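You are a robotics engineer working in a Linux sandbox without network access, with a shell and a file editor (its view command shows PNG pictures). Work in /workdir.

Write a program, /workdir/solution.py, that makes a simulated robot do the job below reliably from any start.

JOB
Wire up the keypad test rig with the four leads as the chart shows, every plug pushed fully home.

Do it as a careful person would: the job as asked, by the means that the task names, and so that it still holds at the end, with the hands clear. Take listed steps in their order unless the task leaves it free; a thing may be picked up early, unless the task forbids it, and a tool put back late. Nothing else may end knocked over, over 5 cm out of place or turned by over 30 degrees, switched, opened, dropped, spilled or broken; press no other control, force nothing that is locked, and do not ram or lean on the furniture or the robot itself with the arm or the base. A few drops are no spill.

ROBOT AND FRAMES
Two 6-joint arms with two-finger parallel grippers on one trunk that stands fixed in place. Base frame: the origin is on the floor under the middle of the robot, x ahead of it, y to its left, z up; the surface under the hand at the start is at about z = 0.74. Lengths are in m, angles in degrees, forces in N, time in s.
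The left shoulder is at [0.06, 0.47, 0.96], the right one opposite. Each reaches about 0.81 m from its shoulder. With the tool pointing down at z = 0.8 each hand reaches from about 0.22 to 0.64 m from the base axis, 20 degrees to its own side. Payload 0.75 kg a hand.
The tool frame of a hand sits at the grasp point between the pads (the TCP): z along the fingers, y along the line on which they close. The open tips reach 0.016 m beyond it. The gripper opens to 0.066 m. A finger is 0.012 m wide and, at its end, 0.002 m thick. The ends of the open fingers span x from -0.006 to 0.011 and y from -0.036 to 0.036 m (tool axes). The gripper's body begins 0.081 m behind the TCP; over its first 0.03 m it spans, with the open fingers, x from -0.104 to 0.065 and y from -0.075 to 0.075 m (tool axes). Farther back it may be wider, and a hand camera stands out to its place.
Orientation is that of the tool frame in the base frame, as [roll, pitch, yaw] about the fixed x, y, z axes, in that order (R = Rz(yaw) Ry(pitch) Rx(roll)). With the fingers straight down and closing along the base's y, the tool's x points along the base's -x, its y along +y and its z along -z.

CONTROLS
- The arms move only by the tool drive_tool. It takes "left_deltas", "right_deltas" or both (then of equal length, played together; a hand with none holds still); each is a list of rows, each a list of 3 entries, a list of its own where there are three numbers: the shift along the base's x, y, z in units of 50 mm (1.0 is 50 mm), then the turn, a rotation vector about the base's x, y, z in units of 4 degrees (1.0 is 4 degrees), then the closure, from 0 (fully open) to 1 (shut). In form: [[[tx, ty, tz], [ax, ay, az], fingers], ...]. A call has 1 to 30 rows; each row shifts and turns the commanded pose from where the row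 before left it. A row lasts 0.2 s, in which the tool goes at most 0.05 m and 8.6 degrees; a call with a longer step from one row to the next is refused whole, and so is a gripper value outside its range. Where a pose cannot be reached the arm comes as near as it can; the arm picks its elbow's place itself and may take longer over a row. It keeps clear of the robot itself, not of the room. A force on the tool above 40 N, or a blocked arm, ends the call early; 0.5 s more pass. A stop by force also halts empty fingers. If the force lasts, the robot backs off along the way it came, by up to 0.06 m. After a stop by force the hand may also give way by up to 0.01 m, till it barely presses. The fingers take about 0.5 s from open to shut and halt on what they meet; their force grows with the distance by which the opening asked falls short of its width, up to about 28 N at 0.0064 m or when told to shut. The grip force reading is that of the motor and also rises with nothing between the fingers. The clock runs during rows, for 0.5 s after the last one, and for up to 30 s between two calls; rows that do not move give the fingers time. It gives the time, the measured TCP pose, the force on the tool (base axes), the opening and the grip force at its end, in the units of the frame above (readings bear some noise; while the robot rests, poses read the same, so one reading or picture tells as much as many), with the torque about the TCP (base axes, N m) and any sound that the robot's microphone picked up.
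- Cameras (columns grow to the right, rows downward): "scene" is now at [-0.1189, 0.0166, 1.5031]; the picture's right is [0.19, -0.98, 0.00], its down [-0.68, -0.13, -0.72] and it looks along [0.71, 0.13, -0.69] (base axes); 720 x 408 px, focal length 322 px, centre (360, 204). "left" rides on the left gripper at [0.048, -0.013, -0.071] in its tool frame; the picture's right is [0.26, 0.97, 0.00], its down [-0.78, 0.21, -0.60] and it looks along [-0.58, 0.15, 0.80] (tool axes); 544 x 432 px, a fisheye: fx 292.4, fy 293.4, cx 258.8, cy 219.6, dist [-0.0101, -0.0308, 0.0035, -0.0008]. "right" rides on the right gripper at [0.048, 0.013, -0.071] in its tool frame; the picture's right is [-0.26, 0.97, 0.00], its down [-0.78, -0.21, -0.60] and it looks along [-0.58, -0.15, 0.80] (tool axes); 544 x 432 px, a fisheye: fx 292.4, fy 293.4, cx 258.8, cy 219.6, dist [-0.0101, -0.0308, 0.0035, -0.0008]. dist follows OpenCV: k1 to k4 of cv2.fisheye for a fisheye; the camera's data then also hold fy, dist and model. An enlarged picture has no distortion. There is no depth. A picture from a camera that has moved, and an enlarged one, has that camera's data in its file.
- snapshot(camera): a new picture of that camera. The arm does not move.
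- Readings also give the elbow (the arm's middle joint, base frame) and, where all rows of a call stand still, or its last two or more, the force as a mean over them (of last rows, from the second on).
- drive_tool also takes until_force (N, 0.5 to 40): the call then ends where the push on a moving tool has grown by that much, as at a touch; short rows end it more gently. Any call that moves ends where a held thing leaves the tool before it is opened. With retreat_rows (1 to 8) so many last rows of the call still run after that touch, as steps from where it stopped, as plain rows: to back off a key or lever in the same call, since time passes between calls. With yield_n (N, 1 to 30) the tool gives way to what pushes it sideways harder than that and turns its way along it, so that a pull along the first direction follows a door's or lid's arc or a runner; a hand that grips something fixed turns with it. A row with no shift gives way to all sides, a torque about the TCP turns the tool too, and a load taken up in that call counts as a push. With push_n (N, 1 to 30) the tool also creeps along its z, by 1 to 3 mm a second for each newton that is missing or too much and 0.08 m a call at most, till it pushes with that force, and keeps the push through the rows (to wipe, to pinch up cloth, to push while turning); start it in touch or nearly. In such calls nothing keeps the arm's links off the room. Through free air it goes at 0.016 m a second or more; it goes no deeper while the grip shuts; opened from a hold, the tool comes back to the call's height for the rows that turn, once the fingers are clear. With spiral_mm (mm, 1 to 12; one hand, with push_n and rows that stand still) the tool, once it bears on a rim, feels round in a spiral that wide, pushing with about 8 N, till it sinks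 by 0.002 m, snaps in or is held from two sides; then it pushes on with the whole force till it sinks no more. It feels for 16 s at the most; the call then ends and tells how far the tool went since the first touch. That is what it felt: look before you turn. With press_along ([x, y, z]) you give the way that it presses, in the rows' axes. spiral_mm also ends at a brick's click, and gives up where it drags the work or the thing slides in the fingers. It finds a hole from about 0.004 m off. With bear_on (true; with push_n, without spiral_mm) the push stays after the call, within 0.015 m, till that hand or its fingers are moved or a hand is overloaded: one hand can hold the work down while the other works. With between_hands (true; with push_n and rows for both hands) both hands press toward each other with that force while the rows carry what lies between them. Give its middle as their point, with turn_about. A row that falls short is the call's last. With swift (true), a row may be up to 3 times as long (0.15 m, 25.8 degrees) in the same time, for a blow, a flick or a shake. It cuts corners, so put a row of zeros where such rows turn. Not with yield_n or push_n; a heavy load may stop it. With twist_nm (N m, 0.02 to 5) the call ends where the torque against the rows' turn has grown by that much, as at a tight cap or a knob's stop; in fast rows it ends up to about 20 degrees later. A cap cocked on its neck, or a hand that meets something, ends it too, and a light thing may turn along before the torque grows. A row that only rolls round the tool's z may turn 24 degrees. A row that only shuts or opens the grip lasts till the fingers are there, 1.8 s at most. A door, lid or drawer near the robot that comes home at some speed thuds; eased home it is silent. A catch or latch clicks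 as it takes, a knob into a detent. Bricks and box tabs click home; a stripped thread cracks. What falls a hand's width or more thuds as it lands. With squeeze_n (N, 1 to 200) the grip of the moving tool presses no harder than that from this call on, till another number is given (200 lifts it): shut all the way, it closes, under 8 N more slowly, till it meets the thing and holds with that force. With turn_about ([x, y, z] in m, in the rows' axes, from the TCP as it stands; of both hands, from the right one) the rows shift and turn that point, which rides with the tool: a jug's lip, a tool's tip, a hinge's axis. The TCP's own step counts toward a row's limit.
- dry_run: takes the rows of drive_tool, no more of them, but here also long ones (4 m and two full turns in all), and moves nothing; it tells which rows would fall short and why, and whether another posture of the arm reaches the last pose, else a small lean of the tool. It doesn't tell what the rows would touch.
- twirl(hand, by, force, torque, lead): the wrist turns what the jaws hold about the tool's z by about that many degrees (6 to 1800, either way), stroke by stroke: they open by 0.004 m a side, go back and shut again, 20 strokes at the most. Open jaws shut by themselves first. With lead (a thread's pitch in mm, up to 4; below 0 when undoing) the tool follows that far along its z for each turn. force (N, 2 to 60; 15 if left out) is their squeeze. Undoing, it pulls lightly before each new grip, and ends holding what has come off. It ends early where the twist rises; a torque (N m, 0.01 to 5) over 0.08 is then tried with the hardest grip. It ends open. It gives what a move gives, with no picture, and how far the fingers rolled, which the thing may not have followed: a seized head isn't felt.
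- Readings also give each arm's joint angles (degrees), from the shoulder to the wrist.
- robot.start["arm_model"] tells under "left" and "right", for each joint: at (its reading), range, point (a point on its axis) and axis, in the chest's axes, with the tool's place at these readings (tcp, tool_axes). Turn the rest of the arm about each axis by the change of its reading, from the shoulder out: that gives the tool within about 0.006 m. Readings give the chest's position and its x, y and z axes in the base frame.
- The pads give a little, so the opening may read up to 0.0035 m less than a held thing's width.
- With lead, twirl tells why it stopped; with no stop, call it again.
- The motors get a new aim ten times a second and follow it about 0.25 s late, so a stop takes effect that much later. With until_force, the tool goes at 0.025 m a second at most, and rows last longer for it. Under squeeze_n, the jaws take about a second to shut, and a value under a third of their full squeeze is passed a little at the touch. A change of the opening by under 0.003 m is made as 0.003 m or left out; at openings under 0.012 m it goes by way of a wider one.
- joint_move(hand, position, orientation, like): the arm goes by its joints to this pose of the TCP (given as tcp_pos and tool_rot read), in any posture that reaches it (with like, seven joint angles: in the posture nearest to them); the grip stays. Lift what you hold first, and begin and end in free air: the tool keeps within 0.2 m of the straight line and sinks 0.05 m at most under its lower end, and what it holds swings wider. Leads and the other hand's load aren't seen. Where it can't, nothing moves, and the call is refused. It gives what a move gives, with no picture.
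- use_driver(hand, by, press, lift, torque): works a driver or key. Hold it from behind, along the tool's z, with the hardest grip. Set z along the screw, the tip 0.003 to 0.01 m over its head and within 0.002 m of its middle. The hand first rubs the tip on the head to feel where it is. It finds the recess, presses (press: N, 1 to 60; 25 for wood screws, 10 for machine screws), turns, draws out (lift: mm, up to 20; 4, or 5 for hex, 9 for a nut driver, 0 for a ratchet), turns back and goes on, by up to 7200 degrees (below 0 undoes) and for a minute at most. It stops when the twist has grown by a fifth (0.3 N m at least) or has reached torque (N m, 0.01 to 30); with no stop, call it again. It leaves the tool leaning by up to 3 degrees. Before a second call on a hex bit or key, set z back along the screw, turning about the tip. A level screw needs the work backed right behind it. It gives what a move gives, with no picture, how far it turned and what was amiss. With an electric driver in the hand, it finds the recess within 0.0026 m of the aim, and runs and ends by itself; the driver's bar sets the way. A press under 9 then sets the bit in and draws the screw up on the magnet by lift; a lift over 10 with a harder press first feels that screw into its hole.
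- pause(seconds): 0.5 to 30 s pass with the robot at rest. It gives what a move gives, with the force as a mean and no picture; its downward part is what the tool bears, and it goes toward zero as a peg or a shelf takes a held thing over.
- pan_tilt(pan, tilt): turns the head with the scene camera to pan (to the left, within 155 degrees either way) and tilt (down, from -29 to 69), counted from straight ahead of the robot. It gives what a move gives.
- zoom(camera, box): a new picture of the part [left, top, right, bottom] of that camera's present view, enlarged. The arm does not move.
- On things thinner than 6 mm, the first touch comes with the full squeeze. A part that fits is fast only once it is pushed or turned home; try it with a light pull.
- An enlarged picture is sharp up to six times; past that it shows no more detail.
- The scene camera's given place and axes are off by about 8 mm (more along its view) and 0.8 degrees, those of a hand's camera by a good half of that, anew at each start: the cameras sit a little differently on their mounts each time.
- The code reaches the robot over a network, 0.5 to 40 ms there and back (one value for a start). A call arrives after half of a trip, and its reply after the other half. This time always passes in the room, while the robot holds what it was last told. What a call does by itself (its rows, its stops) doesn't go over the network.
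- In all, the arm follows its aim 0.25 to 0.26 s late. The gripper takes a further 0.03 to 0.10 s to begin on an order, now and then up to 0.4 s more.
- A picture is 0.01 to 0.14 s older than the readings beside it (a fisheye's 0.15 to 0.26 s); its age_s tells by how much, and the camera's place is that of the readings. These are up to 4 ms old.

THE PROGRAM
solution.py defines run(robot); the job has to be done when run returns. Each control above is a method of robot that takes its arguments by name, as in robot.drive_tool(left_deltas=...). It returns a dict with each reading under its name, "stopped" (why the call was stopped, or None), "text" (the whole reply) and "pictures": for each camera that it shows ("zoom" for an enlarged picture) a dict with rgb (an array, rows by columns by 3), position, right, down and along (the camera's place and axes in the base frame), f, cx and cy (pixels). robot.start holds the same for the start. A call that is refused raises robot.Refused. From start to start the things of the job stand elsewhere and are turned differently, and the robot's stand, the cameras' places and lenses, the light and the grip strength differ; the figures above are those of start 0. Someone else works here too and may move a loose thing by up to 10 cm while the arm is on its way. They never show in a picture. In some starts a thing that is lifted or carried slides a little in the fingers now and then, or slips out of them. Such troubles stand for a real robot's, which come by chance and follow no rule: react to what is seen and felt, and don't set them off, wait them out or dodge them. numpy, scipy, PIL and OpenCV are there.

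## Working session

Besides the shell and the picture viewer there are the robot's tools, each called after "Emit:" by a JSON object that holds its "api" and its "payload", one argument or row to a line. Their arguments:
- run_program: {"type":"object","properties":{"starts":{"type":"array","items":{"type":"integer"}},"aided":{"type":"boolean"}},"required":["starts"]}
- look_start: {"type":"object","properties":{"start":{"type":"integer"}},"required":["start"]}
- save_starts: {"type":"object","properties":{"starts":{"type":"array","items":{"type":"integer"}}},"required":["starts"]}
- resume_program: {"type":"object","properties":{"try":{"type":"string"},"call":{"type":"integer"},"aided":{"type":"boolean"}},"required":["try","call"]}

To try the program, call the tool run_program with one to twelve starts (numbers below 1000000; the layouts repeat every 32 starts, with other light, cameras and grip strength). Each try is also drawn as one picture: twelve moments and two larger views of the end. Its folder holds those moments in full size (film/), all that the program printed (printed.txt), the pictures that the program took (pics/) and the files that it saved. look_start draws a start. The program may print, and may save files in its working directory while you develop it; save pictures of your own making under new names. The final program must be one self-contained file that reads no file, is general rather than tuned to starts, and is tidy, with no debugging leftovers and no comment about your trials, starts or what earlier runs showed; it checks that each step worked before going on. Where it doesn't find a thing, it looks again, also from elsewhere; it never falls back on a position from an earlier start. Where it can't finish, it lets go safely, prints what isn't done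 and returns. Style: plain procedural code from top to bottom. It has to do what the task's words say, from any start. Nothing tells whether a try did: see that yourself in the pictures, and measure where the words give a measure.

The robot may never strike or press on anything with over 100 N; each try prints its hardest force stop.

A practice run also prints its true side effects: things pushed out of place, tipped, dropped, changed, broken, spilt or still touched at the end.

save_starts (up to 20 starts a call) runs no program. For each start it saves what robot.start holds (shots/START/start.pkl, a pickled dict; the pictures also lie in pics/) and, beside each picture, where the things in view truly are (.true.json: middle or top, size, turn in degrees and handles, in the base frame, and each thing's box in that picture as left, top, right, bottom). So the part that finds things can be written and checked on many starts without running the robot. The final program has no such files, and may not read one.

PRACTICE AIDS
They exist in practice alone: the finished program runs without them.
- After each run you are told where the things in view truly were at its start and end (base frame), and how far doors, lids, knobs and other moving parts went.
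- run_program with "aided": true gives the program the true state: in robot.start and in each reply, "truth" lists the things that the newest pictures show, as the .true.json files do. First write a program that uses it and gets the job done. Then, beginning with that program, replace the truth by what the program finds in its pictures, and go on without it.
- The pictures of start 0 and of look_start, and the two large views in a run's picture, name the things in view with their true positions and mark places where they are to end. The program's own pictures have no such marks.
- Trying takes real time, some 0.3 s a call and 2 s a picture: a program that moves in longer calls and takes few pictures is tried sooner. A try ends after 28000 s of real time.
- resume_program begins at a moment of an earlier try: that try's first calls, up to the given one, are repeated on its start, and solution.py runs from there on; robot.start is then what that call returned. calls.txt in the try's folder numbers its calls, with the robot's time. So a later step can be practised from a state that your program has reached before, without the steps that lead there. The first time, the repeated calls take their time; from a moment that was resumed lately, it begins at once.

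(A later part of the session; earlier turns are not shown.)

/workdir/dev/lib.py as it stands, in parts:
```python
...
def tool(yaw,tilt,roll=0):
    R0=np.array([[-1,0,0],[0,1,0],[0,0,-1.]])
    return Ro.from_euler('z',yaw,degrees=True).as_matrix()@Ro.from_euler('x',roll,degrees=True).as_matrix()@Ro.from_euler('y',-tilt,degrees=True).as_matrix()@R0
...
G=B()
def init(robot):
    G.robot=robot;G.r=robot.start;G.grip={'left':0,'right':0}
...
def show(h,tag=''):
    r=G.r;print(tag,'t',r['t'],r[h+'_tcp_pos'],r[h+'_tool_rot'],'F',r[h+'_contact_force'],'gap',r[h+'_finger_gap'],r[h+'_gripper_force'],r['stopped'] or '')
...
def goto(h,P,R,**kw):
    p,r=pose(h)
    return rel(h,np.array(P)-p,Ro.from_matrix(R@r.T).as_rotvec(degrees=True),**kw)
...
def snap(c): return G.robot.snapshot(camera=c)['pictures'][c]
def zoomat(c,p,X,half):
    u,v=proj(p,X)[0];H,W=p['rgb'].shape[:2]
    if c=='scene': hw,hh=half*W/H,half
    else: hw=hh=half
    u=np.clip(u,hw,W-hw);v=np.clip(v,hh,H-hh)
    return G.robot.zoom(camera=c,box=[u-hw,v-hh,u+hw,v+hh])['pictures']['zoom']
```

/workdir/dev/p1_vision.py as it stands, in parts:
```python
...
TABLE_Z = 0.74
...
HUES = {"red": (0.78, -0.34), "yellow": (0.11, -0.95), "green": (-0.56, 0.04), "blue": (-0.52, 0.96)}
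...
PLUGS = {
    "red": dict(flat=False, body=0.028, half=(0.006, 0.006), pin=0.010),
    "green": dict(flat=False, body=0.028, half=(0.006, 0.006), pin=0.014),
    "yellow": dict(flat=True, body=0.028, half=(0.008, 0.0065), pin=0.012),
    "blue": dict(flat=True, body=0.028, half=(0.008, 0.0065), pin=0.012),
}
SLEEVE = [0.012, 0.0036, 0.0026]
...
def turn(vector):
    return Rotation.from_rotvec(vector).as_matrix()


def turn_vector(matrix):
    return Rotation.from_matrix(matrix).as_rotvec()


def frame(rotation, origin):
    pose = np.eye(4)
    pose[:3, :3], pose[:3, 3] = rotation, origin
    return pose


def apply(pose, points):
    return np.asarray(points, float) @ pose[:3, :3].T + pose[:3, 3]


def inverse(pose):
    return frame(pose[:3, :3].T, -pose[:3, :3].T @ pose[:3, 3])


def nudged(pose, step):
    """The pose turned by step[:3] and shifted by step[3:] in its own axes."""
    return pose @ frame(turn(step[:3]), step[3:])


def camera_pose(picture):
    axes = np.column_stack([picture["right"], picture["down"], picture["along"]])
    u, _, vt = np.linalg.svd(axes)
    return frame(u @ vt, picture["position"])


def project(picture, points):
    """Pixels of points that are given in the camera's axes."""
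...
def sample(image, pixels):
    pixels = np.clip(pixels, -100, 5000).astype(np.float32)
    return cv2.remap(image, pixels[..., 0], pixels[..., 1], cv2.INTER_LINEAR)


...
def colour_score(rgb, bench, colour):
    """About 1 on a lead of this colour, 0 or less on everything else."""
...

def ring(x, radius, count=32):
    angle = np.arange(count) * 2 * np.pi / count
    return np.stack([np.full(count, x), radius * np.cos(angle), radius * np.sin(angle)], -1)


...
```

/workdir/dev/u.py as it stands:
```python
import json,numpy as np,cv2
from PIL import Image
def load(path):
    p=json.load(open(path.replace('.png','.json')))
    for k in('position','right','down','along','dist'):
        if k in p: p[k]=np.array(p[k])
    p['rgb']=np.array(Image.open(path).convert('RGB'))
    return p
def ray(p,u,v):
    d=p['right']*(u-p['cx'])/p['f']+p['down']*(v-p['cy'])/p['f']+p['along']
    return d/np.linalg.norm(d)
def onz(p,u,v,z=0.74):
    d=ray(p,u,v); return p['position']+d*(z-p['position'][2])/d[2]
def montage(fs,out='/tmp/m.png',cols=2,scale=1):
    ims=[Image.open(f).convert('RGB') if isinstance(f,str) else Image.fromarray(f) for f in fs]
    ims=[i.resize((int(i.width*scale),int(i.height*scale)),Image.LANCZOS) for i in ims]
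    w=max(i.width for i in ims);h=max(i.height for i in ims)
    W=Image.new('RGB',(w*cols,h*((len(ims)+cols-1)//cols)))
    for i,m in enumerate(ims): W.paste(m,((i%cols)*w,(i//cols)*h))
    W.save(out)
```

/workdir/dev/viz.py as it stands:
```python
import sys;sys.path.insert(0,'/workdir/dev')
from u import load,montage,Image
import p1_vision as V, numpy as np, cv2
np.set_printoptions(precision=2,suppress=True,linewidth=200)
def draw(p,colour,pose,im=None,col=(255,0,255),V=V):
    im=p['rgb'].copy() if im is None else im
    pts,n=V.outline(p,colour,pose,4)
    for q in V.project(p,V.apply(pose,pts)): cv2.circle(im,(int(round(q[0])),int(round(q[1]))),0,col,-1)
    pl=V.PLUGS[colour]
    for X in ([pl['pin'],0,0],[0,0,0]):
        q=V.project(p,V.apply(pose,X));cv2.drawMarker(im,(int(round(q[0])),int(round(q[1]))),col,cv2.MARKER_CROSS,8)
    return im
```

View /tmp/m.png

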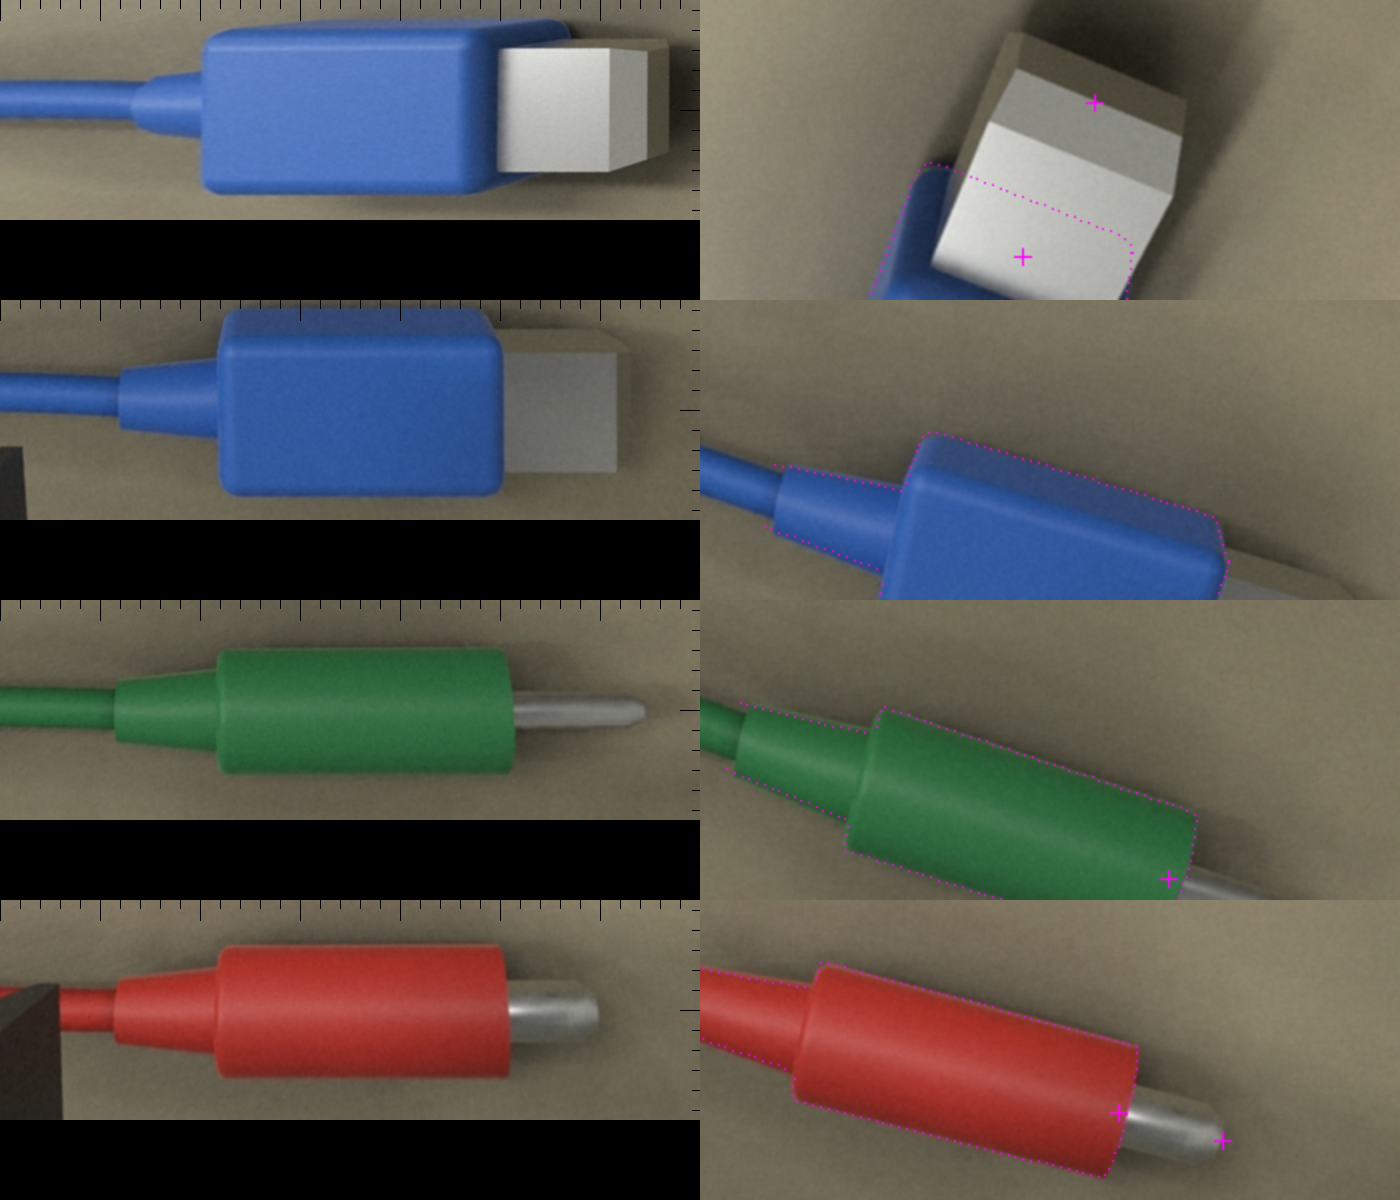

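```bash
cd /workdir; sed -i 's/^SLEEVE.*/SLEEVE = [0.010, 0.004, 0.003]/; s/^CORNER.*/CORNER = [0.0016]/; s/0.0065), pin=0.012/0.0065), pin=0.013/' dev/p1_vision.py
cat > solution.py <<'EOF'
import sys; sys.path.insert(0,'/workdir/dev')
from lib import *
import json
def run(robot):
    init(robot);h='left';log=[]
    goto('right',[0.3,-0.38,0.98],tool(0,0))
    robot.pan_tilt(pan=40,tilt=30)
    p=snap('scene')
    P=np.array([0.30,0.36,1.12]);d=P+[0,0,.06]-p['position'];d/=np.linalg.norm(d)
    z=np.array([0,0,-1.]);z-=d*(z@d);z/=np.linalg.norm(z)
    for k,(x,g) in enumerate(((-d,0.65),(np.cross(z,d),0.65))):
        R=np.column_stack([x,np.cross(z,x),z])
        goto(h,P,R,grip=g);goto(h,P,R,still=2);show(h)
        zoomat('scene',p,P-z*.09,p['f']*.23)
        zoomat('scene',p,P-z*.02,p['f']*.09)
        log+=[(G.r[h+'_tcp_pos'],G.r[h+'_tool_rot'])]*2
    json.dump(log,open('log.json','w'))
EOF
cat > dev/t.py <<'EOF'
from viz import *
from p1_vision import *
import glob,json
d=sorted(glob.glob('/workdir/runs/*'))[-1];ims=[]
for k,(f,l) in enumerate(zip(sorted(glob.glob(d+'/pics/*zoom.png')),json.load(open(d+'/log.json')))):
    p=load(f);T=inverse(camera_pose(p))@frame(Rotation.from_euler('xyz',l[1],degrees=True).as_matrix(),l[0])
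    s=0.0005 if k%2==0 else 0.0002
    v,u=np.mgrid[-420:100,-300:300]*s
    X=np.stack([0*u,u,v],-1) if k<2 else np.stack([u,0*u,v],-1)
    im=sample(p['rgb'],project(p,apply(T,X)));im=(255*(im/255.)**.6).astype(np.uint8)
    for a in range(0,600,50):
        for b in range(20,520,50): cv2.drawMarker(im,(a,b),(255,0,0) if (a==300 or b==420) else (0,200,255),cv2.MARKER_CROSS,5)
    ims.append(im)
montage(ims)
EOF
```

```text
(no output)
```

Emit:
{"api": "run_program", "payload": {
  "starts": [10]
}}

```text
start 10: the program ran to its end; ended at 13 s after 11 calls; force stops 0; side effects: none; picture: runs/008_start10/film.png
truly, at the start (base frame, m): red lead middle [0.445, 0.009, 0.743]; red plug middle [0.48, 0.187, 0.746], turned -5.0 degrees; red plug middle [0.416, -0.17, 0.746], turned 174.0 degrees; yellow lead middle [0.432, 0.051, 0.743]; yellow plug middle [0.405, 0.282, 0.746], turned -6.0 degrees; yellow plug middle [0.474, -0.181, 0.746], turned -175.0 degrees; green lead middle [0.424, 0.035, 0.745]; green plug middle [0.47, 0.268, 0.746], turned -1.0 degrees; green plug middle [0.357, -0.193, 0.746], turned 166.0 degrees; blue lead middle [0.279, -0.008, 0.742]; blue plug middle [0.291, 0.265, 0.746], turned -3.0 degrees; blue plug middle [0.265, -0.281, 0.746], turned 177.0 degrees
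truly, at the end (base frame, m): red lead middle [0.445, 0.009, 0.743]; red plug middle [0.48, 0.187, 0.746], turned -5.0 degrees; red plug middle [0.416, -0.17, 0.746], turned 174.0 degrees; yellow lead middle [0.432, 0.051, 0.743]; yellow plug middle [0.405, 0.282, 0.746], turned -6.0 degrees; yellow plug middle [0.474, -0.181, 0.746], turned -175.0 degrees; green lead middle [0.424, 0.035, 0.745]; green plug middle [0.47, 0.268, 0.746], turned -1.0 degrees; green plug middle [0.357, -0.193, 0.746], turned 166.0 degrees; blue lead middle [0.279, -0.008, 0.742]; blue plug middle [0.291, 0.265, 0.746], turned -3.0 degrees; blue plug middle [0.265, -0.281, 0.746], turned 177.0 degrees; top frame middle [0.46, -0.442, 0.761], turned -90.0 degrees; green membrane middle [0.46, -0.53, 0.757], turned -90.0 degrees; parts rest middle [0.46, -0.53, 0.748], turned -90.0 degrees; blue dome sheet middle [0.46, -0.618, 0.759], turned -90.0 degrees
 t 7.8 [0.2992, 0.3595, 1.121] [180.0, -33.8, -145.4] F [7.5, -1.5, 2.7] gap 0.0232 0.0 
 t 12.5 [0.3024, 0.3609, 1.1218] [147.1, 0.0, -55.2] F [3.3, 1.1, 4.3] gap 0.0232 0.0
```

```bash
cd /workdir/dev; python3 t.py
```

```text
(no output)
```

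View /tmp/m.png

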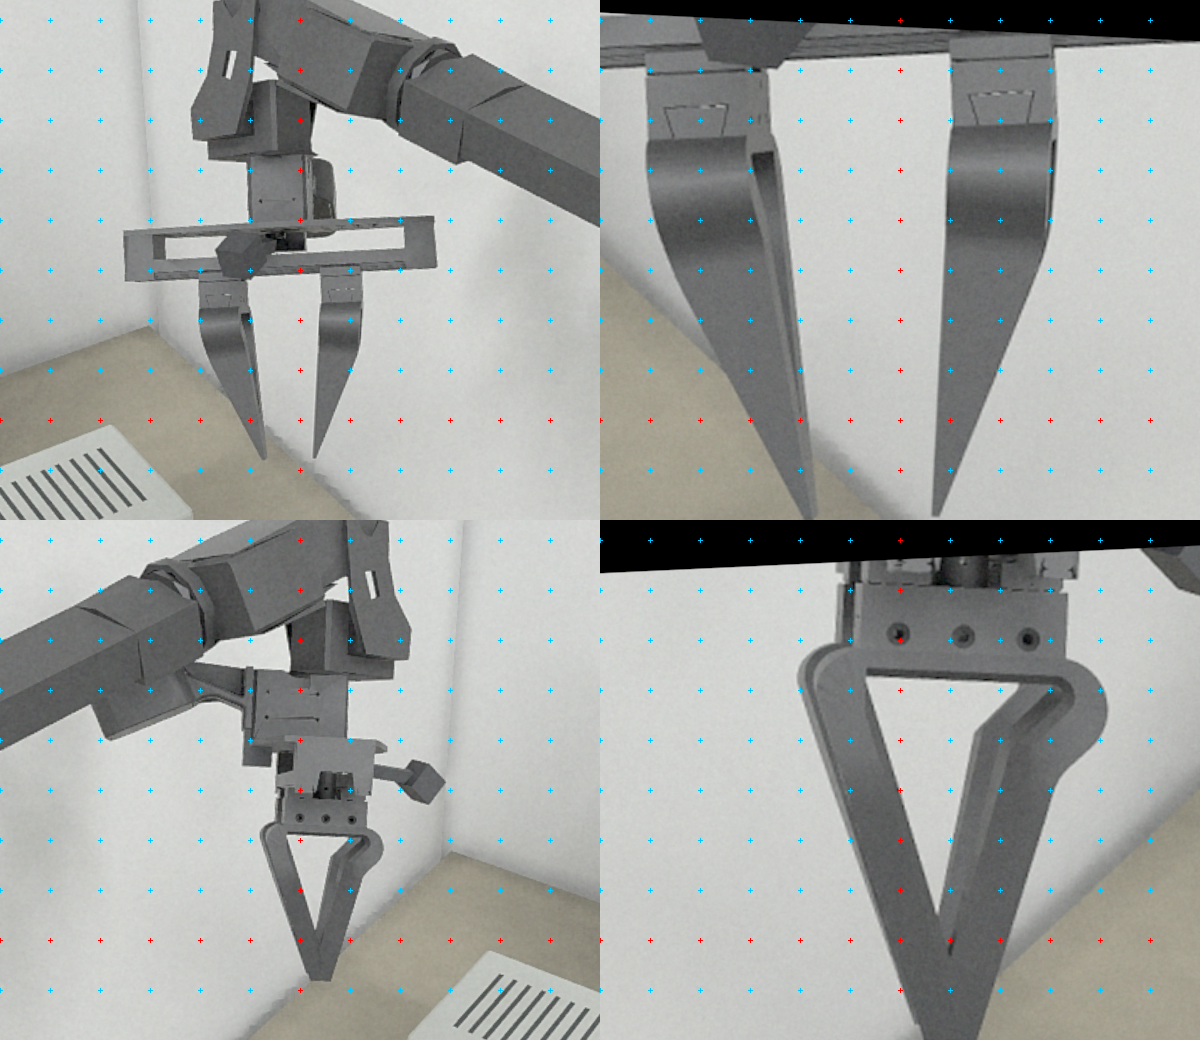

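```bash
cd /workdir/dev; cat > t.py <<'EOF'
from viz import *
tex=np.array(Image.open('/tmp/tex.png')).astype(float).mean(2)
# label boxes in mm relative to each box's socket row centre
for name,(u0,u1,v0,v1),uc,sg in (('tester',(80,510,46,172),289.6,-1),('fixture',(580,1015,92,172),795.2,1),('supply',(1080,1305,74,172),1192,1)):
    w=tex[v0:v1,u0:u1];bg=np.median(w);m=((w-bg)*sg>45).astype(np.uint8)
    n,lab,st,_=cv2.connectedComponentsWithStats(cv2.morphologyEx(m,cv2.MORPH_CLOSE,np.ones((1,8),np.uint8)))
    for x,y,ww,hh,a in st[1:]:
        if a>30: print(name,'left %.1f right %.1f top %.1f bottom %.1f'%((x+u0-.5-uc)*.494,(x+ww+u0-.5-uc)*.494,(197.4-y-v0+.5)*.495,(197.4-y-hh-v0+.5)*.495))
from p1_vision import *
p=load(sorted(__import__('glob').glob('/workdir/runs/006_start10/pics/*zoom.png'))[3])
T=inverse(camera_pose(p))
ims=[]
for lean in (15,):
    v,u=np.mgrid[-200:200,-280:280]*0.001
    a=np.radians(lean)
    ims.append(sample(p['rgb'],project(p,apply(T,np.stack([.809-v*np.sin(a),.1-u,.99-v*np.cos(a)],-1)))))
montage(ims,cols=1)
EOF
python3 t.py
```

```text
tester left -70.2 right -5.0 top 73.2 bottom 60.8
tester left 0.4 right 70.1 top 73.2 bottom 60.8
tester left -57.4 right 57.7 top 54.4 bottom 34.1
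tester left -82.5 right -72.7 top 27.7 bottom 16.8
tester left -30.7 right -20.8 top 27.7 bottom 16.8
tester left 21.2 right 30.6 top 27.7 bottom 16.8
tester left 60.2 right 95.3 top 27.7 bottom 16.8
fixture left -77.9 right -5.3 top 49.0 bottom 35.6
fixture left 1.6 right 78.2 top 49.0 bottom 35.6
fixture left -98.7 right -56.7 top 27.2 bottom 16.8
fixture left -46.3 right -5.3 top 27.7 bottom 16.3
fixture left 5.1 right 47.6 top 27.2 bottom 17.3
fixture left 57.5 right 99.4 top 27.7 bottom 16.3
supply left -49.2 right -10.1 top 57.4 bottom 46.5
supply left -5.7 right 49.2 top 57.4 bottom 46.5
supply left -37.3 right -29.4 top 27.7 bottom 16.3
supply left -24.9 right -14.6 top 27.7 bottom 16.3
supply left 11.1 right 27.4 top 27.7 bottom 15.8
supply left 31.9 right 42.2 top 27.2 bottom 15.8
```

View /tmp/m.png

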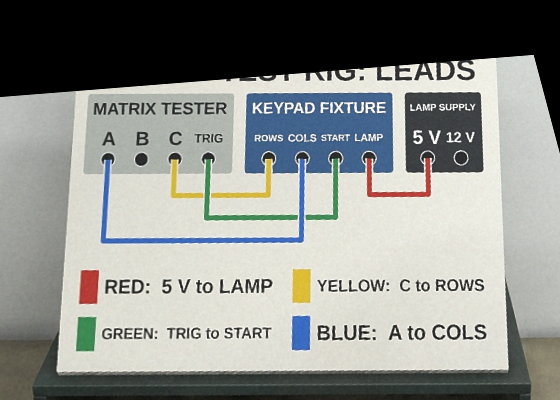

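```bash
cd /workdir/dev; cat > p2_rig.py <<'EOF'
from p1_vision import *

# Rig frame: origin on the fixture's front, midway along its row of sockets; x into the boxes, z up.
SOCKET_HEIGHT = 0.041
SOCKETS = {"A": 0.328, "B": 0.276, "C": 0.224, "TRIG": 0.172, "ROWS": 0.078, "COLS": 0.026,
           "START": -0.026, "LAMP": -0.078, "5 V": -0.169, "12 V": -0.221}
SOCKET_RADIUS = {"TRIG": 0.0022, "START": 0.0022, "LAMP": 0.0034, "5 V": 0.0034, "12 V": 0.0034}
# Middle, width, height, paint, ink, and the print (text, left, right, top, bottom in mm from the middle).
BOXES = [
    (0.250, 0.230, 0.120, (155, 158, 150), (35, 35, 33),
     [("MATRIX", -70.2, -5, 73.2, 60.8), ("TESTER", 0.4, 70.1, 73.2, 60.8), ("", -57.5, 57.5, 54.4, 34.1),
      ("A", -83, -73, 27.5, 16.6), ("B", -30.7, -20.8, 27.5, 16.6), ("C", 21, 30.8, 27.5, 16.6),
      ("TRIG", 60.2, 95.3, 27.5, 16.6)]),
    (0.0, 0.230, 0.097, (45, 78, 120), (200, 200, 195),
     [("KEYPAD", -77.9, -5.3, 49, 35.6), ("FIXTURE", 1.6, 78.2, 49, 35.6), ("ROWS", -98.7, -56.7, 27.3, 16.7),
      ("COLS", -46.3, -5.3, 27.5, 16.5), ("START", 5.1, 47.6, 27.1, 17.1), ("LAMP", 57.5, 99.4, 27.5, 16.5)]),
    (-0.195, 0.120, 0.108, (52, 52, 54), (200, 200, 195),
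     [("LAMP", -49.2, -10.1, 57.4, 46.5), ("SUPPLY", -5.7, 49.2, 57.4, 46.5), ("5", -37.3, -29.4, 27.5, 16.3),
      ("V", -24.9, -14.6, 27.5, 16.3), ("12", 11.1, 27.4, 27.5, 16.1), ("V", 31.9, 42.2, 27.5, 16.1)]),
]
BOX_DEPTH = 0.13
TEXEL = 0.0005
FACE_CORNER = np.array([0.415, 0.125])
FACE_SIZE = (420, 1440)
# Places of the sockets on the chart, in widths of its blue panel from that panel's middle.
CHART_DOTS = [-1.445, -1.22, -0.99, -0.76, -0.342, -0.116, 0.116, 0.342, 0.74, 0.973]


def texel(y, z):
    return (FACE_CORNER - [y, z]) / TEXEL


def face_point(texels):
    texels = np.asarray(texels, float)
    return np.concatenate([np.zeros_like(texels[..., :1]), FACE_CORNER - texels * TEXEL], -1)


def face_view(picture, rig):
    """The picture as it falls on the plane of the box fronts; rig is the rig's pose in the camera."""
    rows, columns = np.mgrid[:FACE_SIZE[0], :FACE_SIZE[1]]
    return sample(picture["rgb"], project(picture, apply(rig, face_point(np.stack([columns, rows], -1)))))


def detail(rgb, blur=1.0):
    grey = np.log(cv2.cvtColor(rgb, cv2.COLOR_RGB2GRAY).astype(np.float32) + 25)
    return cv2.GaussianBlur(grey, (0, 0), blur) - cv2.GaussianBlur(grey, (0, 0), 6)


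def sketch_faces():
    """A drawing of the three box fronts, and the patches (column, row, half width, half height) with print."""
    fine = 4
    image = np.full((FACE_SIZE[0] * fine, FACE_SIZE[1] * fine, 3), (120, 115, 98), np.uint8)
    patches = []

    def at(y, z):
        return tuple(int(v) for v in np.round((texel(y, z) + 0.5) * fine))

    for middle, width, height, paint, ink, words in BOXES:
        cv2.rectangle(image, at(middle + width / 2, height - SOCKET_HEIGHT), at(middle - width / 2, -SOCKET_HEIGHT),
                      paint, -1)
        for text, left, right, top, bottom in words:
            (u0, v0), (u1, v1) = at(middle - left / 1000, top / 1000), at(middle - right / 1000, bottom / 1000)
            glyphs = np.zeros((160, 700), np.uint8) if text else np.ones((1, 1), np.uint8)
            if text:
                cv2.putText(glyphs, text, (20, 120), cv2.FONT_HERSHEY_SIMPLEX, 4, 1, 15)
            x, y, w, h = cv2.boundingRect(glyphs)
            image[v0:v1, u0:u1][cv2.resize(glyphs[y:y + h, x:x + w], (u1 - u0, v1 - v0)) > 0] = ink
            patches.append(np.array([u0 + u1, v0 + v1, u1 - u0 + 8 * fine, v1 - v0 + 8 * fine]) // (2 * fine))
    for name, y in SOCKETS.items():
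        for rim, paint in ((0.0007, (150, 150, 145)), (0.0, (35, 33, 28))):
            if name in SOCKET_RADIUS:
                cv2.circle(image, at(y, 0), round((SOCKET_RADIUS[name] + rim) / TEXEL * fine), paint, -1)
            else:
                cv2.rectangle(image, at(y + 0.0064 + rim, 0.0044 + rim), at(y - 0.0064 - rim, -0.0044 - rim), paint, -1)
        patches.append(np.array([*np.round(texel(y, 0)), *((12, 12) if name in SOCKET_RADIUS else (19, 15))], int))
    return cv2.resize(image, FACE_SIZE[::-1], interpolation=cv2.INTER_AREA), np.array(patches)


def likeness(seen, known, patch, reach):
    """How well a patch of the known face fits the seen one, for each shift up to reach texels."""
    u, v, w, h = patch
    window = cv2.getRectSubPix(seen, (int(2 * (w + reach) + 1), int(2 * (h + reach) + 1)), (float(u), float(v)))
    window = window + np.random.default_rng(0).normal(0, 0.002, window.shape).astype(np.float32)
    return cv2.matchTemplate(window, known[v - h:v + h + 1, u - w:u + w + 1], cv2.TM_CCOEFF_NORMED)


def peak(scores):
    """Height of the highest point and its offset from the middle; height 0 if it lies on the border."""
    _, best, _, (u, v) = cv2.minMaxLoc(scores)
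    if not (0 < u < scores.shape[1] - 1 and 0 < v < scores.shape[0] - 1):
        return 0.0, np.zeros(2)
    fraction = [0.5 * (a - b) / min(a - 2 * best + b, -1e-9)
                for a, b in ((scores[v, u - 1], scores[v, u + 1]), (scores[v - 1, u], scores[v + 1, u]))]
    return best, np.array([u, v]) + fraction - (np.array(scores.shape[::-1]) - 1) / 2


def match_face(picture, rig, known, patches, reach, least, blur):
    """Points of the rig that the picture shows, with their pixels."""
    height, width = picture["rgb"].shape[:2]
    pixels = project(picture, apply(rig, face_point(patches[:, :2])))
    patches = patches[((pixels > 0) & (pixels < [width, height])).all(1)]
    seen = detail(face_view(picture, rig), blur)
    maps = [likeness(seen, known, patch, reach) for patch in patches]
    if reach > 20 and maps:
        votes = sum(cv2.dilate(np.maximum(m - 0.5, 0) ** 2, np.ones((7, 7))) for m in maps)
        u, v = cv2.minMaxLoc(cv2.GaussianBlur(votes, (0, 0), 3))[3]
        near = np.hypot(*(np.mgrid[:2 * reach + 1, :2 * reach + 1] - np.array([v, u])[:, None, None])) < 12
        maps = [m - np.float32(0.5) * ~near for m in maps]
    peaks = [peak(m) for m in maps]
    found = [(patch[:2], patch[:2] + shift) for patch, (best, shift) in zip(patches, peaks) if best > least]
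    found = np.reshape(found, (-1, 2, 2))
    return face_point(found[:, 0]), project(picture, apply(rig, face_point(found[:, 1])))


def fit_faces(pictures, guess, sigma, known, patches, reaches, least, blur=1.0):
    """Pose of the rig in a camera from the print on the box fronts, and the rig's points that agree with it."""
    step = np.zeros(6)

    def pose(trial):
        return frame(turn(trial[:3]), trial[3:]) @ guess

    for reach in reaches:
        matches = [match_face(picture, pose(step), known, patches, reach, least, blur) for picture in pictures]
        points = np.vstack([m[0] for m in matches])
        if len(points) < 3:
            return guess, points[:0]

        def miss(trial):
            return np.vstack([(project(picture, apply(pose(trial), p)) - pixels) / picture["f"]
                              * np.linalg.norm(apply(guess, p), axis=1, keepdims=True)
                              for picture, (p, pixels) in zip(pictures, matches)])

        soft = 0.0002 + 0.00004 * reach

        def costs(trial):
            misses = miss(trial).ravel() / soft
            return np.r_[np.sign(misses) * np.sqrt(np.log1p(misses ** 2)) * 1.5, trial / sigma]

        step = least_squares(costs, step, x_scale=[0.02] * 3 + [0.002] * 3).x
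    return pose(step), points[np.linalg.norm(miss(step), axis=1) < 0.0008]


def spot_rig(picture, sketch):
    """Rough place of the rig in the base frame from a wide picture, and how well it fits."""
    (u0, v0), (u1, v1) = texel(0.375, 0.08).astype(int), texel(-0.265, -0.05).astype(int)
    shrink = 6
    drawing = cv2.resize(sketch[v0:v1, u0:u1], None, fx=1 / shrink, fy=1 / shrink, interpolation=cv2.INTER_AREA)
    camera = camera_pose(picture)
    best, place = 0.0, None
    for x in np.arange(0.34, 0.72, 0.02):
        rows, columns = np.mgrid[-12:drawing.shape[0] + 12, :480] * TEXEL * shrink
        top = TABLE_Z + SOCKET_HEIGHT + face_point([u0, v0])[2]
        plane = np.stack([np.full(rows.shape, x), 0.8 - columns, top - rows], -1)
        view = sample(picture["rgb"], project(picture, apply(inverse(camera), plane)))
        _, score, _, (u, v) = cv2.minMaxLoc(cv2.matchTemplate(view, drawing, cv2.TM_CCOEFF_NORMED))
        if score > best:
            ray = plane[v, u] - face_point([u0, v0]) - camera[:3, 3]
            best, place = score, camera[:3, 3] + ray * (TABLE_Z + SOCKET_HEIGHT - camera[2, 3]) / ray[2]
    return place, best


def chart_wiring(picture, rig):
    """The two sockets that the chart joins with each colour, or None if it can't be read."""
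    rows, columns = np.mgrid[-200:100, -300:300] * 0.001
    plane = np.stack([0.28 - 0.26 * rows, 0.04 - columns, 0.21 - 0.97 * rows], -1)
    view = sample(picture["rgb"], project(picture, apply(rig, plane)))
    paper = np.percentile(view[200:260, 200:400].reshape(-1, 3), 70, axis=0) * [1.02, 1.0, 0.88]
    blue = (colour_score(view, paper, "blue") > 0.4).astype(np.uint8)
    blue = cv2.morphologyEx(cv2.morphologyEx(blue, cv2.MORPH_CLOSE, np.ones((5, 5))), cv2.MORPH_OPEN, np.ones((9, 9)))
    count, _, stats, _ = cv2.connectedComponentsWithStats(blue)
    if count < 2:
        return None
    x, y, w, h, _ = stats[1 + stats[1:, 4].argmax()]
    wiring = {colour: [] for colour in HUES}
    for name, dot in zip(SOCKETS, CHART_DOTS):
        stub = cv2.getRectSubPix(view, (21, 9), (float(x + w * (0.5 + dot)), float(y + h + 0.06 * w)))
        scores = {colour: np.median(colour_score(stub, paper, colour).max(1)) for colour in HUES}
        colour = max(scores, key=scores.get)
        if scores[colour] > 0.4:
            wiring[colour].append(name)
    return wiring if all(len(ends) == 2 for ends in wiring.values()) else None
EOF
cat > t.py <<'EOF'
from viz import *
from p2_rig import *
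import glob,time
sk,pa=sketch_faces();ims=[sk]
for s in range(16):
    p=load(f'/workdir/shots/{s}/pics/000_scene.png');print(s,*[np.round(x,3).tolist() for x in spot_rig(p,sk)])
for s in (0,7,10):
    fs=sorted(glob.glob(f'/workdir/runs/006_start{s}/pics/*.png'))[3:8];ps=[load(f) for f in fs]
    t=time.time();place,sc=spot_rig(ps[0],sk);cam=camera_pose(ps[0])
    g=inverse(cam)@frame(np.eye(3),place)
    T,pts=fit_faces(ps[1:4],g,np.array([.03]*3+[.03]*3),detail(sk,1.6),pa,(40,12,5,4),0.5,1.6)
    W=cam@T;print(s,place*1000,sc,len(pts),W[:3,3]*1000,np.degrees(turn_vector(W[:3,:3])),time.time()-t)
    tex=face_view(ps[1],T)
    for i,y in((2,.125),(3,-.125)): u=int(texel(y,0)[0]);tex[:,u:]=face_view(ps[i],T)[:,u:]
    print([ (np.round(b,2).item(),(d*.5).round(2).tolist()) for b,d in [peak(likeness(detail(tex),detail(sk),q,4)) for q in pa[-10:]]])
    print(chart_wiring(ps[4],T))
    if s==7: ims.append(cv2.addWeighted(tex,.6,sk,.4,0))
montage([i[60:360] for i in ims],cols=1)
EOF
python3 t.py
```

```text
0 [0.54, 0.062, 0.781] 0.725
1 [0.534, 0.064, 0.781] 0.774
2 [0.546, 0.062, 0.781] 0.723
3 [0.47, 0.173, 0.781] 0.693
4 [0.54, 0.113, 0.781] 0.719
5 [0.526, 0.06, 0.781] 0.718
6 [0.52, 0.074, 0.781] 0.772
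7 [0.491, 0.117, 0.781] 0.769
8 [0.54, 0.128, 0.781] 0.718
9 [0.496, 0.066, 0.781] 0.777
10 [0.529, 0.066, 0.781] 0.804
11 [0.455, 0.07, 0.781] 0.76
12 [0.54, 0.062, 0.781] 0.714
13 [0.477, 0.067, 0.781] 0.729
14 [0.457, 0.163, 0.781] 0.784
15 [0.549, 0.065, 0.781] 0.727
0 [542.78  61.68 781.  ] 0.7596386075019836 41 [534.28  61.53 791.71] [-0.42 -0.43  0.34] 0.6572616100311279
[(0.99, [0.03, -0.02]), (0.99, [-0.03, -0.02]), (0.99, [-0.06, -0.01]), (0.99, [-0.06, 0.01]), (0.97, [-0.0, -0.02]), (0.98, [-0.03, -0.0]), (0.96, [-0.09, -0.04]), (0.93, [-0.03, -0.04]), (0.91, [0.04, 0.04]), (0.89, [0.11, 0.08])]
{'red': ['LAMP', '5 V'], 'yellow': ['C', 'ROWS'], 'green': ['TRIG', 'START'], 'blue': ['A', 'COLS']}
7 [485.08 116.32 781.  ] 0.7771820425987244 42 [471.59 113.3  797.89] [-0.16 -0.22  0.07] 0.5613682270050049
[(0.99, [0.04, -0.06]), (0.99, [-0.01, -0.05]), (0.97, [-0.01, -0.06]), (0.99, [-0.05, -0.09]), (0.96, [-0.12, 0.14]), (0.96, [-0.13, 0.12]), (0.96, [-0.07, 0.08]), (0.94, [0.02, 0.13]), (0.92, [-0.08, -0.01]), (0.92, [0.01, 0.05])]
{'red': ['LAMP', '5 V'], 'yellow': ['C', 'ROWS'], 'green': ['TRIG', 'START'], 'blue': ['A', 'COLS']}
10 [528.15  55.97 781.  ] 0.7850205302238464 43 [514.33  56.54 796.76] [-0.17  0.4   0.21] 0.5640192031860352
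[(0.99, [0.05, 0.06]), (0.99, [-0.01, 0.12]), (0.99, [-0.06, 0.11]), (0.98, [-0.09, 0.13]), (0.95, [0.01, -0.24]), (0.96, [0.01, -0.22]), (0.95, [-0.05, -0.18]), (0.95, [0.03, -0.19]), (0.91, [0.07, 0.23]), (0.91, [0.12, 0.32])]
{'red': ['LAMP', '5 V'], 'yellow': ['C', 'ROWS'], 'green': ['TRIG', 'START'], 'blue': ['A', 'COLS']}
```

View /tmp/m.png

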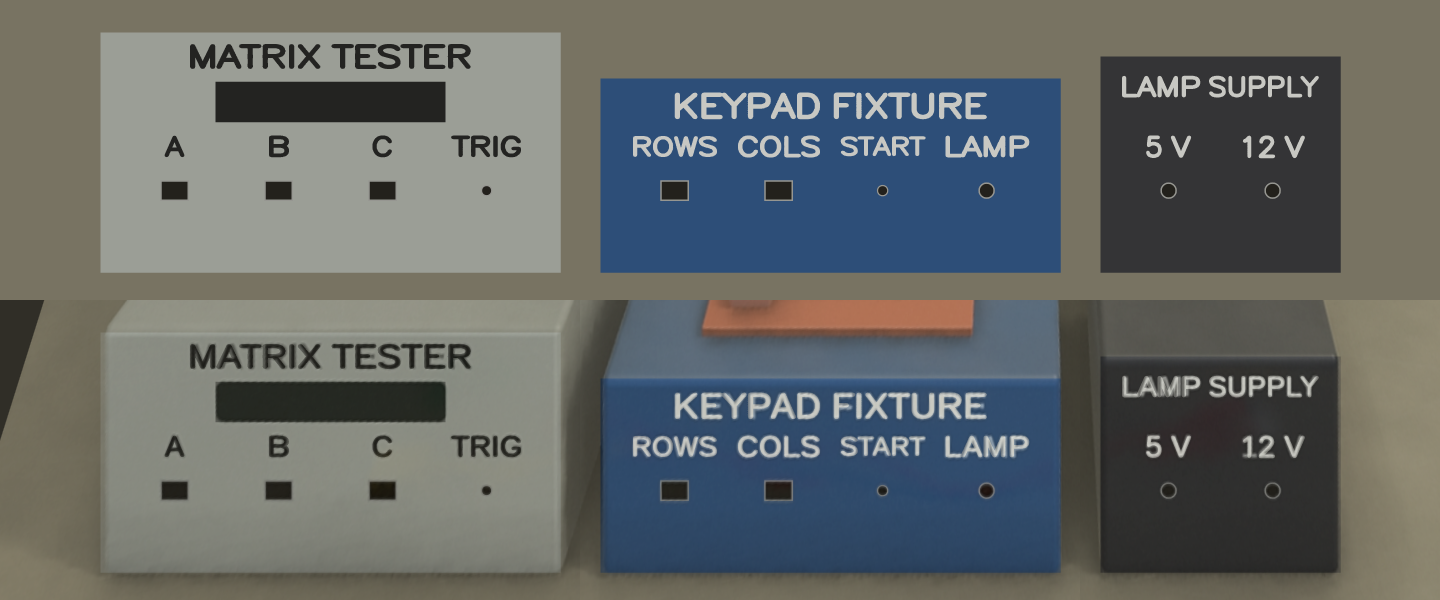

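```bash
cd /workdir/dev; python3 - <<'EOF'
s=open('p1_vision.py').read()
i=s.index('def ring(')
s=s[:i].replace('SLEEVE = [0.010, 0.004, 0.003]\nCORNER = [0.0016]\n','BODY, SLEEVE = 0.028, 0.010\n').replace('body=0.028, ','')+'''def pixel_ray(picture, u, v):
    """Direction of a pixel of an undistorted picture, in the camera's axes."""
    ray = np.array([(u + 0.5 - picture["cx"]) / picture["f"], (v + 0.5 - picture["cy"]) / picture["f"], 1.0])
    return ray / np.linalg.norm(ray)


def ring(x, radius, count=32):
    angle = np.arange(count) * 2 * np.pi / count
    return np.stack([np.full(count, x), radius * np.cos(angle), radius * np.sin(angle)], -1)


def plug_shape(colour):
    """Convex parts of a plug: those whose outline counts (body, sleeve) and those that hide it (cable)."""
    half = PLUGS[colour]["half"]
    if PLUGS[colour]["flat"]:
        rounding = 0.0016
        ball = np.array([[x, y, z] for x in range(3) for y in range(3) for z in range(3) if x + y + z], float)
        corner = np.array([BODY / 2, *half]) + rounding * (ball / np.linalg.norm(ball, axis=1, keepdims=True) - 1)
        body = np.vstack([corner * [a, b, c] for a in (-1, 1) for b in (-1, 1) for c in (-1, 1)]) - [BODY / 2, 0, 0]
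    else:
        body = np.vstack([ring(0, half[0] - 0.0006), ring(-0.0006, half[0]),
                          ring(0.0006 - BODY, half[0]), ring(-BODY, half[0] - 0.0006)])
    end = -BODY - SLEEVE
    return [body, np.vstack([ring(-BODY, 0.004), ring(end, 0.003)])], [np.vstack([ring(end, 0.0024), ring(end - 0.01, 0.004)])]


FINGER = np.array([-0.003, 0.007, 0.0016, -0.33, 0.31, 0.07, 0.4])


def finger_slice(gap, side, back):
    front, rear, thick, to_front, to_rear, to_inner, to_outer = FINGER
    return [[x, side * (gap / 2 + y), 0.016 - back] for x in (front + to_front * back, rear + to_rear * back)
            for y in (to_inner * back, thick + to_outer * back)]


def finger_shape(gap):
    """Convex parts of the fingers in the tool frame: their ends, and what lies behind these."""
    return [[np.array(finger_slice(gap, side, a) + finger_slice(gap, side, b)) for side in (-1, 1)]
            for a, b in ((0.0, 0.025), (0.022, 0.068))]


def outline(picture, shape, pose, spacing):
    """Points of a shape that lie on its outline in the picture, and the outward normals there."""
    parts = shape[0] + shape[1]
    pixels = [project(picture, apply(pose, part)).astype(np.float32) for part in parts]
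    hulls = [cv2.convexHull(p, returnPoints=False).ravel() for p in pixels]
    points, normals = [], []
    for k in range(len(shape[0])):
        corners, flat = parts[k][hulls[k]], pixels[k][hulls[k]]
        edges = np.roll(flat, -1, 0) - flat
        lengths = np.linalg.norm(edges, axis=1) + 1e-6
        ends = np.cumsum(lengths)
        for s in np.arange(0, min(ends[-1], 600 * spacing), spacing):
            i = np.searchsorted(ends, s)
            share = 1 - (ends[i] - s) / lengths[i]
            at = tuple(float(v) for v in flat[i] + share * edges[i])
            if all(cv2.pointPolygonTest(pixels[j][hulls[j]], at, True) < -spacing / 2
                   for j in range(len(parts)) if j != k):
                points.append(corners[i] + share * (corners[(i + 1) % len(corners)] - corners[i]))
                normals.append(np.array([edges[i][1], -edges[i][0]]) / lengths[i])
    return np.reshape(points, (-1, 3)), np.reshape(normals, (-1, 2))


def find_edges(rgb, score, pixels, normals, reach):
    """Along each normal, where the score drops; and whether it does so clearly."""
    steps = np.arange(-reach - 4, reach + 5)
    lines = pixels[:, None] + steps[None, :, None] * normals[:, None]
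    drop = cv2.filter2D(sample(score, lines), -1, np.float32([[1, 1, 1, 1, 0, -1, -1, -1, -1]]) / 4)
    best = (drop[:, 4:-4] * (1 - 0.3 * np.abs(steps[4:-4]) / reach)).argmax(1) + 4
    change = np.linalg.norm(np.gradient(sample(rgb, lines), axis=1), axis=2)
    weight = change ** 3 * (np.abs(np.arange(len(steps)) - best[:, None]) <= 3) + 1e-9
    found = pixels + ((weight * steps).sum(1) / weight.sum(1))[:, None] * normals
    inside = (found > 4).all(1) & (found < np.array(rgb.shape[1::-1]) - 5).all(1)
    return found, (drop[np.arange(len(pixels)), best] > 0.25) & inside


def fit_shape(picture, score, shape, guess, sigma, reaches=(0.003, 0.0015, 0.0008, 0.0005)):
    """Pose of a shape in the camera from its outline, and the share of the outline that fits."""
    rgb = cv2.GaussianBlur(picture["rgb"].astype(np.float32), (0, 0), 0.8)
    score = cv2.GaussianBlur(score, (0, 0), 0.8)
    step, share = np.zeros(6), 0.0
    per_metre = picture["f"] / np.linalg.norm(guess[:3, 3])
    for reach in reaches:
        pose = nudged(guess, step)
        points, normals = outline(picture, shape, pose, max(2.0, 0.0005 * per_metre))
        if len(points) < 12:
            return guess, 0.0
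        found, clear = find_edges(rgb, score, project(picture, apply(pose, points)), normals,
                                  max(2, int(reach * per_metre)))
        if clear.sum() < 10:
            return guess, 0.0

        def miss(trial):
            return ((project(picture, apply(nudged(guess, trial), points)) - found) * normals).sum(1)[clear] / per_metre

        soft = max(reach / 4, 0.00012)

        def costs(trial):
            misses = miss(trial) / soft
            return np.r_[np.sign(misses) * np.sqrt(np.log1p(misses ** 2)) * soft / 0.0003, trial / sigma]

        step = least_squares(costs, step, x_scale=[0.05] * 3 + [0.001] * 3).x
        share = (np.abs(miss(step)) < max(0.0004, 1.2 / per_metre)).sum() / len(points)
    return nudged(guess, step), share


def silhouette(picture, parts, pose):
    mask = np.zeros(picture["rgb"].shape[:2], np.uint8)
    for part in parts:
        hull = cv2.convexHull(np.clip(project(picture, apply(pose, part)), -2000, 3000).astype(np.float32))
        cv2.fillConvexPoly(mask, np.round(hull).astype(np.int32), 1)
    return mask


def spot_shape(picture, score, shape, guess):
    """The guess swung about the camera to where the score shows the shape best, and how well it does."""
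    filled, hidden = [silhouette(picture, parts, guess)[::2, ::2] for parts in shape]
    if filled.sum() < 20:
        return guess, 0.0
    margin = max(2, int(0.0015 * picture["f"] / np.linalg.norm(guess[:3, 3])))
    around = cv2.dilate(filled, cv2.getStructuringElement(cv2.MORPH_ELLIPSE, (2 * margin + 1,) * 2)) > (filled | hidden)
    x, y, w, h = cv2.boundingRect(filled | around)
    kernel = (filled / filled.sum() - 0.7 * around / around.sum())[y:y + h, x:x + w].astype(np.float32)
    match = cv2.filter2D(np.clip(score[::2, ::2] / 0.6, 0, 1), -1, kernel, borderType=cv2.BORDER_CONSTANT)
    _, best, _, at = cv2.minMaxLoc(match)
    swing = np.cross(pixel_ray(picture, 2 * (x + w // 2), 2 * (y + h // 2)), pixel_ray(picture, 2 * at[0], 2 * at[1]))
    return frame(guess[:3, :3], turn(swing) @ guess[:3, 3]), best
'''
open('p1_vision.py','w').write(s)
EOF
cat > viz.py <<'EOF'
import sys;sys.path.insert(0,'/workdir/dev')
from u import load,montage,Image
import p1_vision as V, numpy as np, cv2
np.set_printoptions(precision=2,suppress=True,linewidth=200)
def draw(p,shape,pose,im=None,col=(255,0,255),marks=()):
    im=p['rgb'].copy() if im is None else im
    if isinstance(shape,str): marks=([V.PLUGS[shape]['pin'],0,0],);shape=V.plug_shape(shape)
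    pts,n=V.outline(p,shape,pose,5)
    for q in V.project(p,V.apply(pose,pts)): cv2.circle(im,(int(round(q[0])),int(round(q[1]))),1,col,-1)
    for X in marks:
        q=V.project(p,V.apply(pose,X));cv2.drawMarker(im,(int(round(q[0])),int(round(q[1]))),col,cv2.MARKER_CROSS,12)
    return im
EOF
cat > p3_motion.py <<'EOF'
from p2_rig import *

SIDE = {"left": 1, "right": -1}
OPEN_GAP = 0.066
FINGERS_DOWN = np.diag([-1.0, 1.0, -1.0])
state = {}


def call(control, **arguments):
    reply = getattr(state["robot"], control)(**arguments)
    if "left_tcp_pos" in reply and "right_tcp_pos" in reply:
        state["reading"] = reply
    return reply


def tool_pose(hand):
    reading = state["reading"]
    return frame(Rotation.from_euler("xyz", reading[hand + "_tool_rot"], degrees=True).as_matrix(),
                 reading[hand + "_tcp_pos"])


def finger_gap(hand):
    return state["reading"][hand + "_finger_gap"]


def aim(heading, tilt, roll=0.0):
    """Tool axes with the fingers tilted toward a heading and closing across it (degrees)."""
    return Rotation.from_euler("ZXY", [heading, roll, -tilt], degrees=True).as_matrix() @ FINGERS_DOWN


def aim_angles(hand, rotation):
    """Heading, tilt and roll of tool axes, with the heading inside the range of that hand's wrist."""
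    heading, roll, tilt = Rotation.from_matrix(rotation @ FINGERS_DOWN).as_euler("ZXY", degrees=True)
    lowest = -180 - 35 * SIDE[hand]
    return np.array([(heading - lowest) % 360 + lowest, -tilt, roll])


def path(hand, start, goal, pace):
    """Poses from start to goal, at most pace metres apart."""
    first, last = aim_angles(hand, start[:3, :3]), aim_angles(hand, goal[:3, :3])
    count = int(max(np.linalg.norm(goal[:3, 3] - start[:3, 3]) / pace, np.abs(last - first).sum() / 6)) + 1
    return [frame(aim(*(first + share * (last - first))), start[:3, 3] + share * (goal[:3, 3] - start[:3, 3]))
            for share in np.arange(count + 1) / count]


def drive(hand, steps, **options):
    """Plays steps (shift in m, turn in rad) with the hand's present closure."""
    rows = [[(np.asarray(shift) / 0.05).tolist(), (np.degrees(spin) / 4).tolist(), state["closure"][hand]]
            for shift, spin in steps]
    for first in range(0, len(rows), 30):
        reply = call("drive_tool", **{hand + "_deltas": rows[first:first + 30]}, **options)
        if reply["stopped"]:
            break
    return reply


def rest(rows):
    return [(np.zeros(3), np.zeros(3))] * rows


def move(hand, *goals, pace=0.025, **options):
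    """Moves the hand through the goals, reckoned from where it is read to be."""
    poses = [tool_pose(hand)]
    for goal in goals:
        poses += path(hand, poses[-1], goal, pace)[1:]
    return drive(hand, [(b[:3, 3] - a[:3, 3], turn_vector(b[:3, :3] @ a[:3, :3].T))
                        for a, b in zip(poses, poses[1:])] + rest(1), **options)


def shifted(pose, shift):
    return frame(pose[:3, :3], pose[:3, 3] + shift)


def set_gap(hand, gap):
    state["closure"][hand] = float(np.clip(1 - gap / OPEN_GAP, 0, 1))
    return drive(hand, rest(3))


def close_up(camera, point, half):
    """An enlarged picture that shows half metres around a point given in the camera's axes."""
    lens = state["lens"][camera]
    size = np.array(lens["rgb"].shape[1::-1])
    extent = lens["f"] * half / np.linalg.norm(point) * (size / size[1] if camera == "scene" else np.ones(2))
    extent = np.minimum(extent * max(1.0, size[0] / 12 / extent[0]), size / 2)
    middle = np.clip(project(lens, point), extent, size - extent)
    return call("zoom", camera=camera, box=np.r_[middle - extent, middle + extent].round(1).tolist())["pictures"]["zoom"]


def hand_camera(hand):
    """Pose of a hand's camera in the frame of that hand's readings."""
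    return tool_pose(hand) @ inverse(state["mount"][hand])
EOF
cat > ../solution.py <<'EOF'
import sys; sys.path.insert(0,'/workdir/dev')
from p3_motion import *
import pickle
def run(robot):
    state.update(robot=robot,reading=robot.start,closure={'left':0,'right':0},lens=robot.start['pictures'])
    state['mount']={h:inverse(camera_pose(robot.start['pictures'][h]))@tool_pose(h) for h in SIDE}
    log=[]
    for h,P in (('left',[.27,.42,.9]),('right',[.27,-.15,.9])):
        move(h,frame(aim(-20*SIDE[h],0),P))
        for g in (.06,.04,.02):
            set_gap(h,g)
            p=close_up(h,apply(state['mount'][h],[0,0,.008]),g/2+.025)
            log.append((h,finger_gap(h),state['mount'][h],p))
    pickle.dump(log,open('log.pkl','wb'))
EOF
```

```text
(no output)
```

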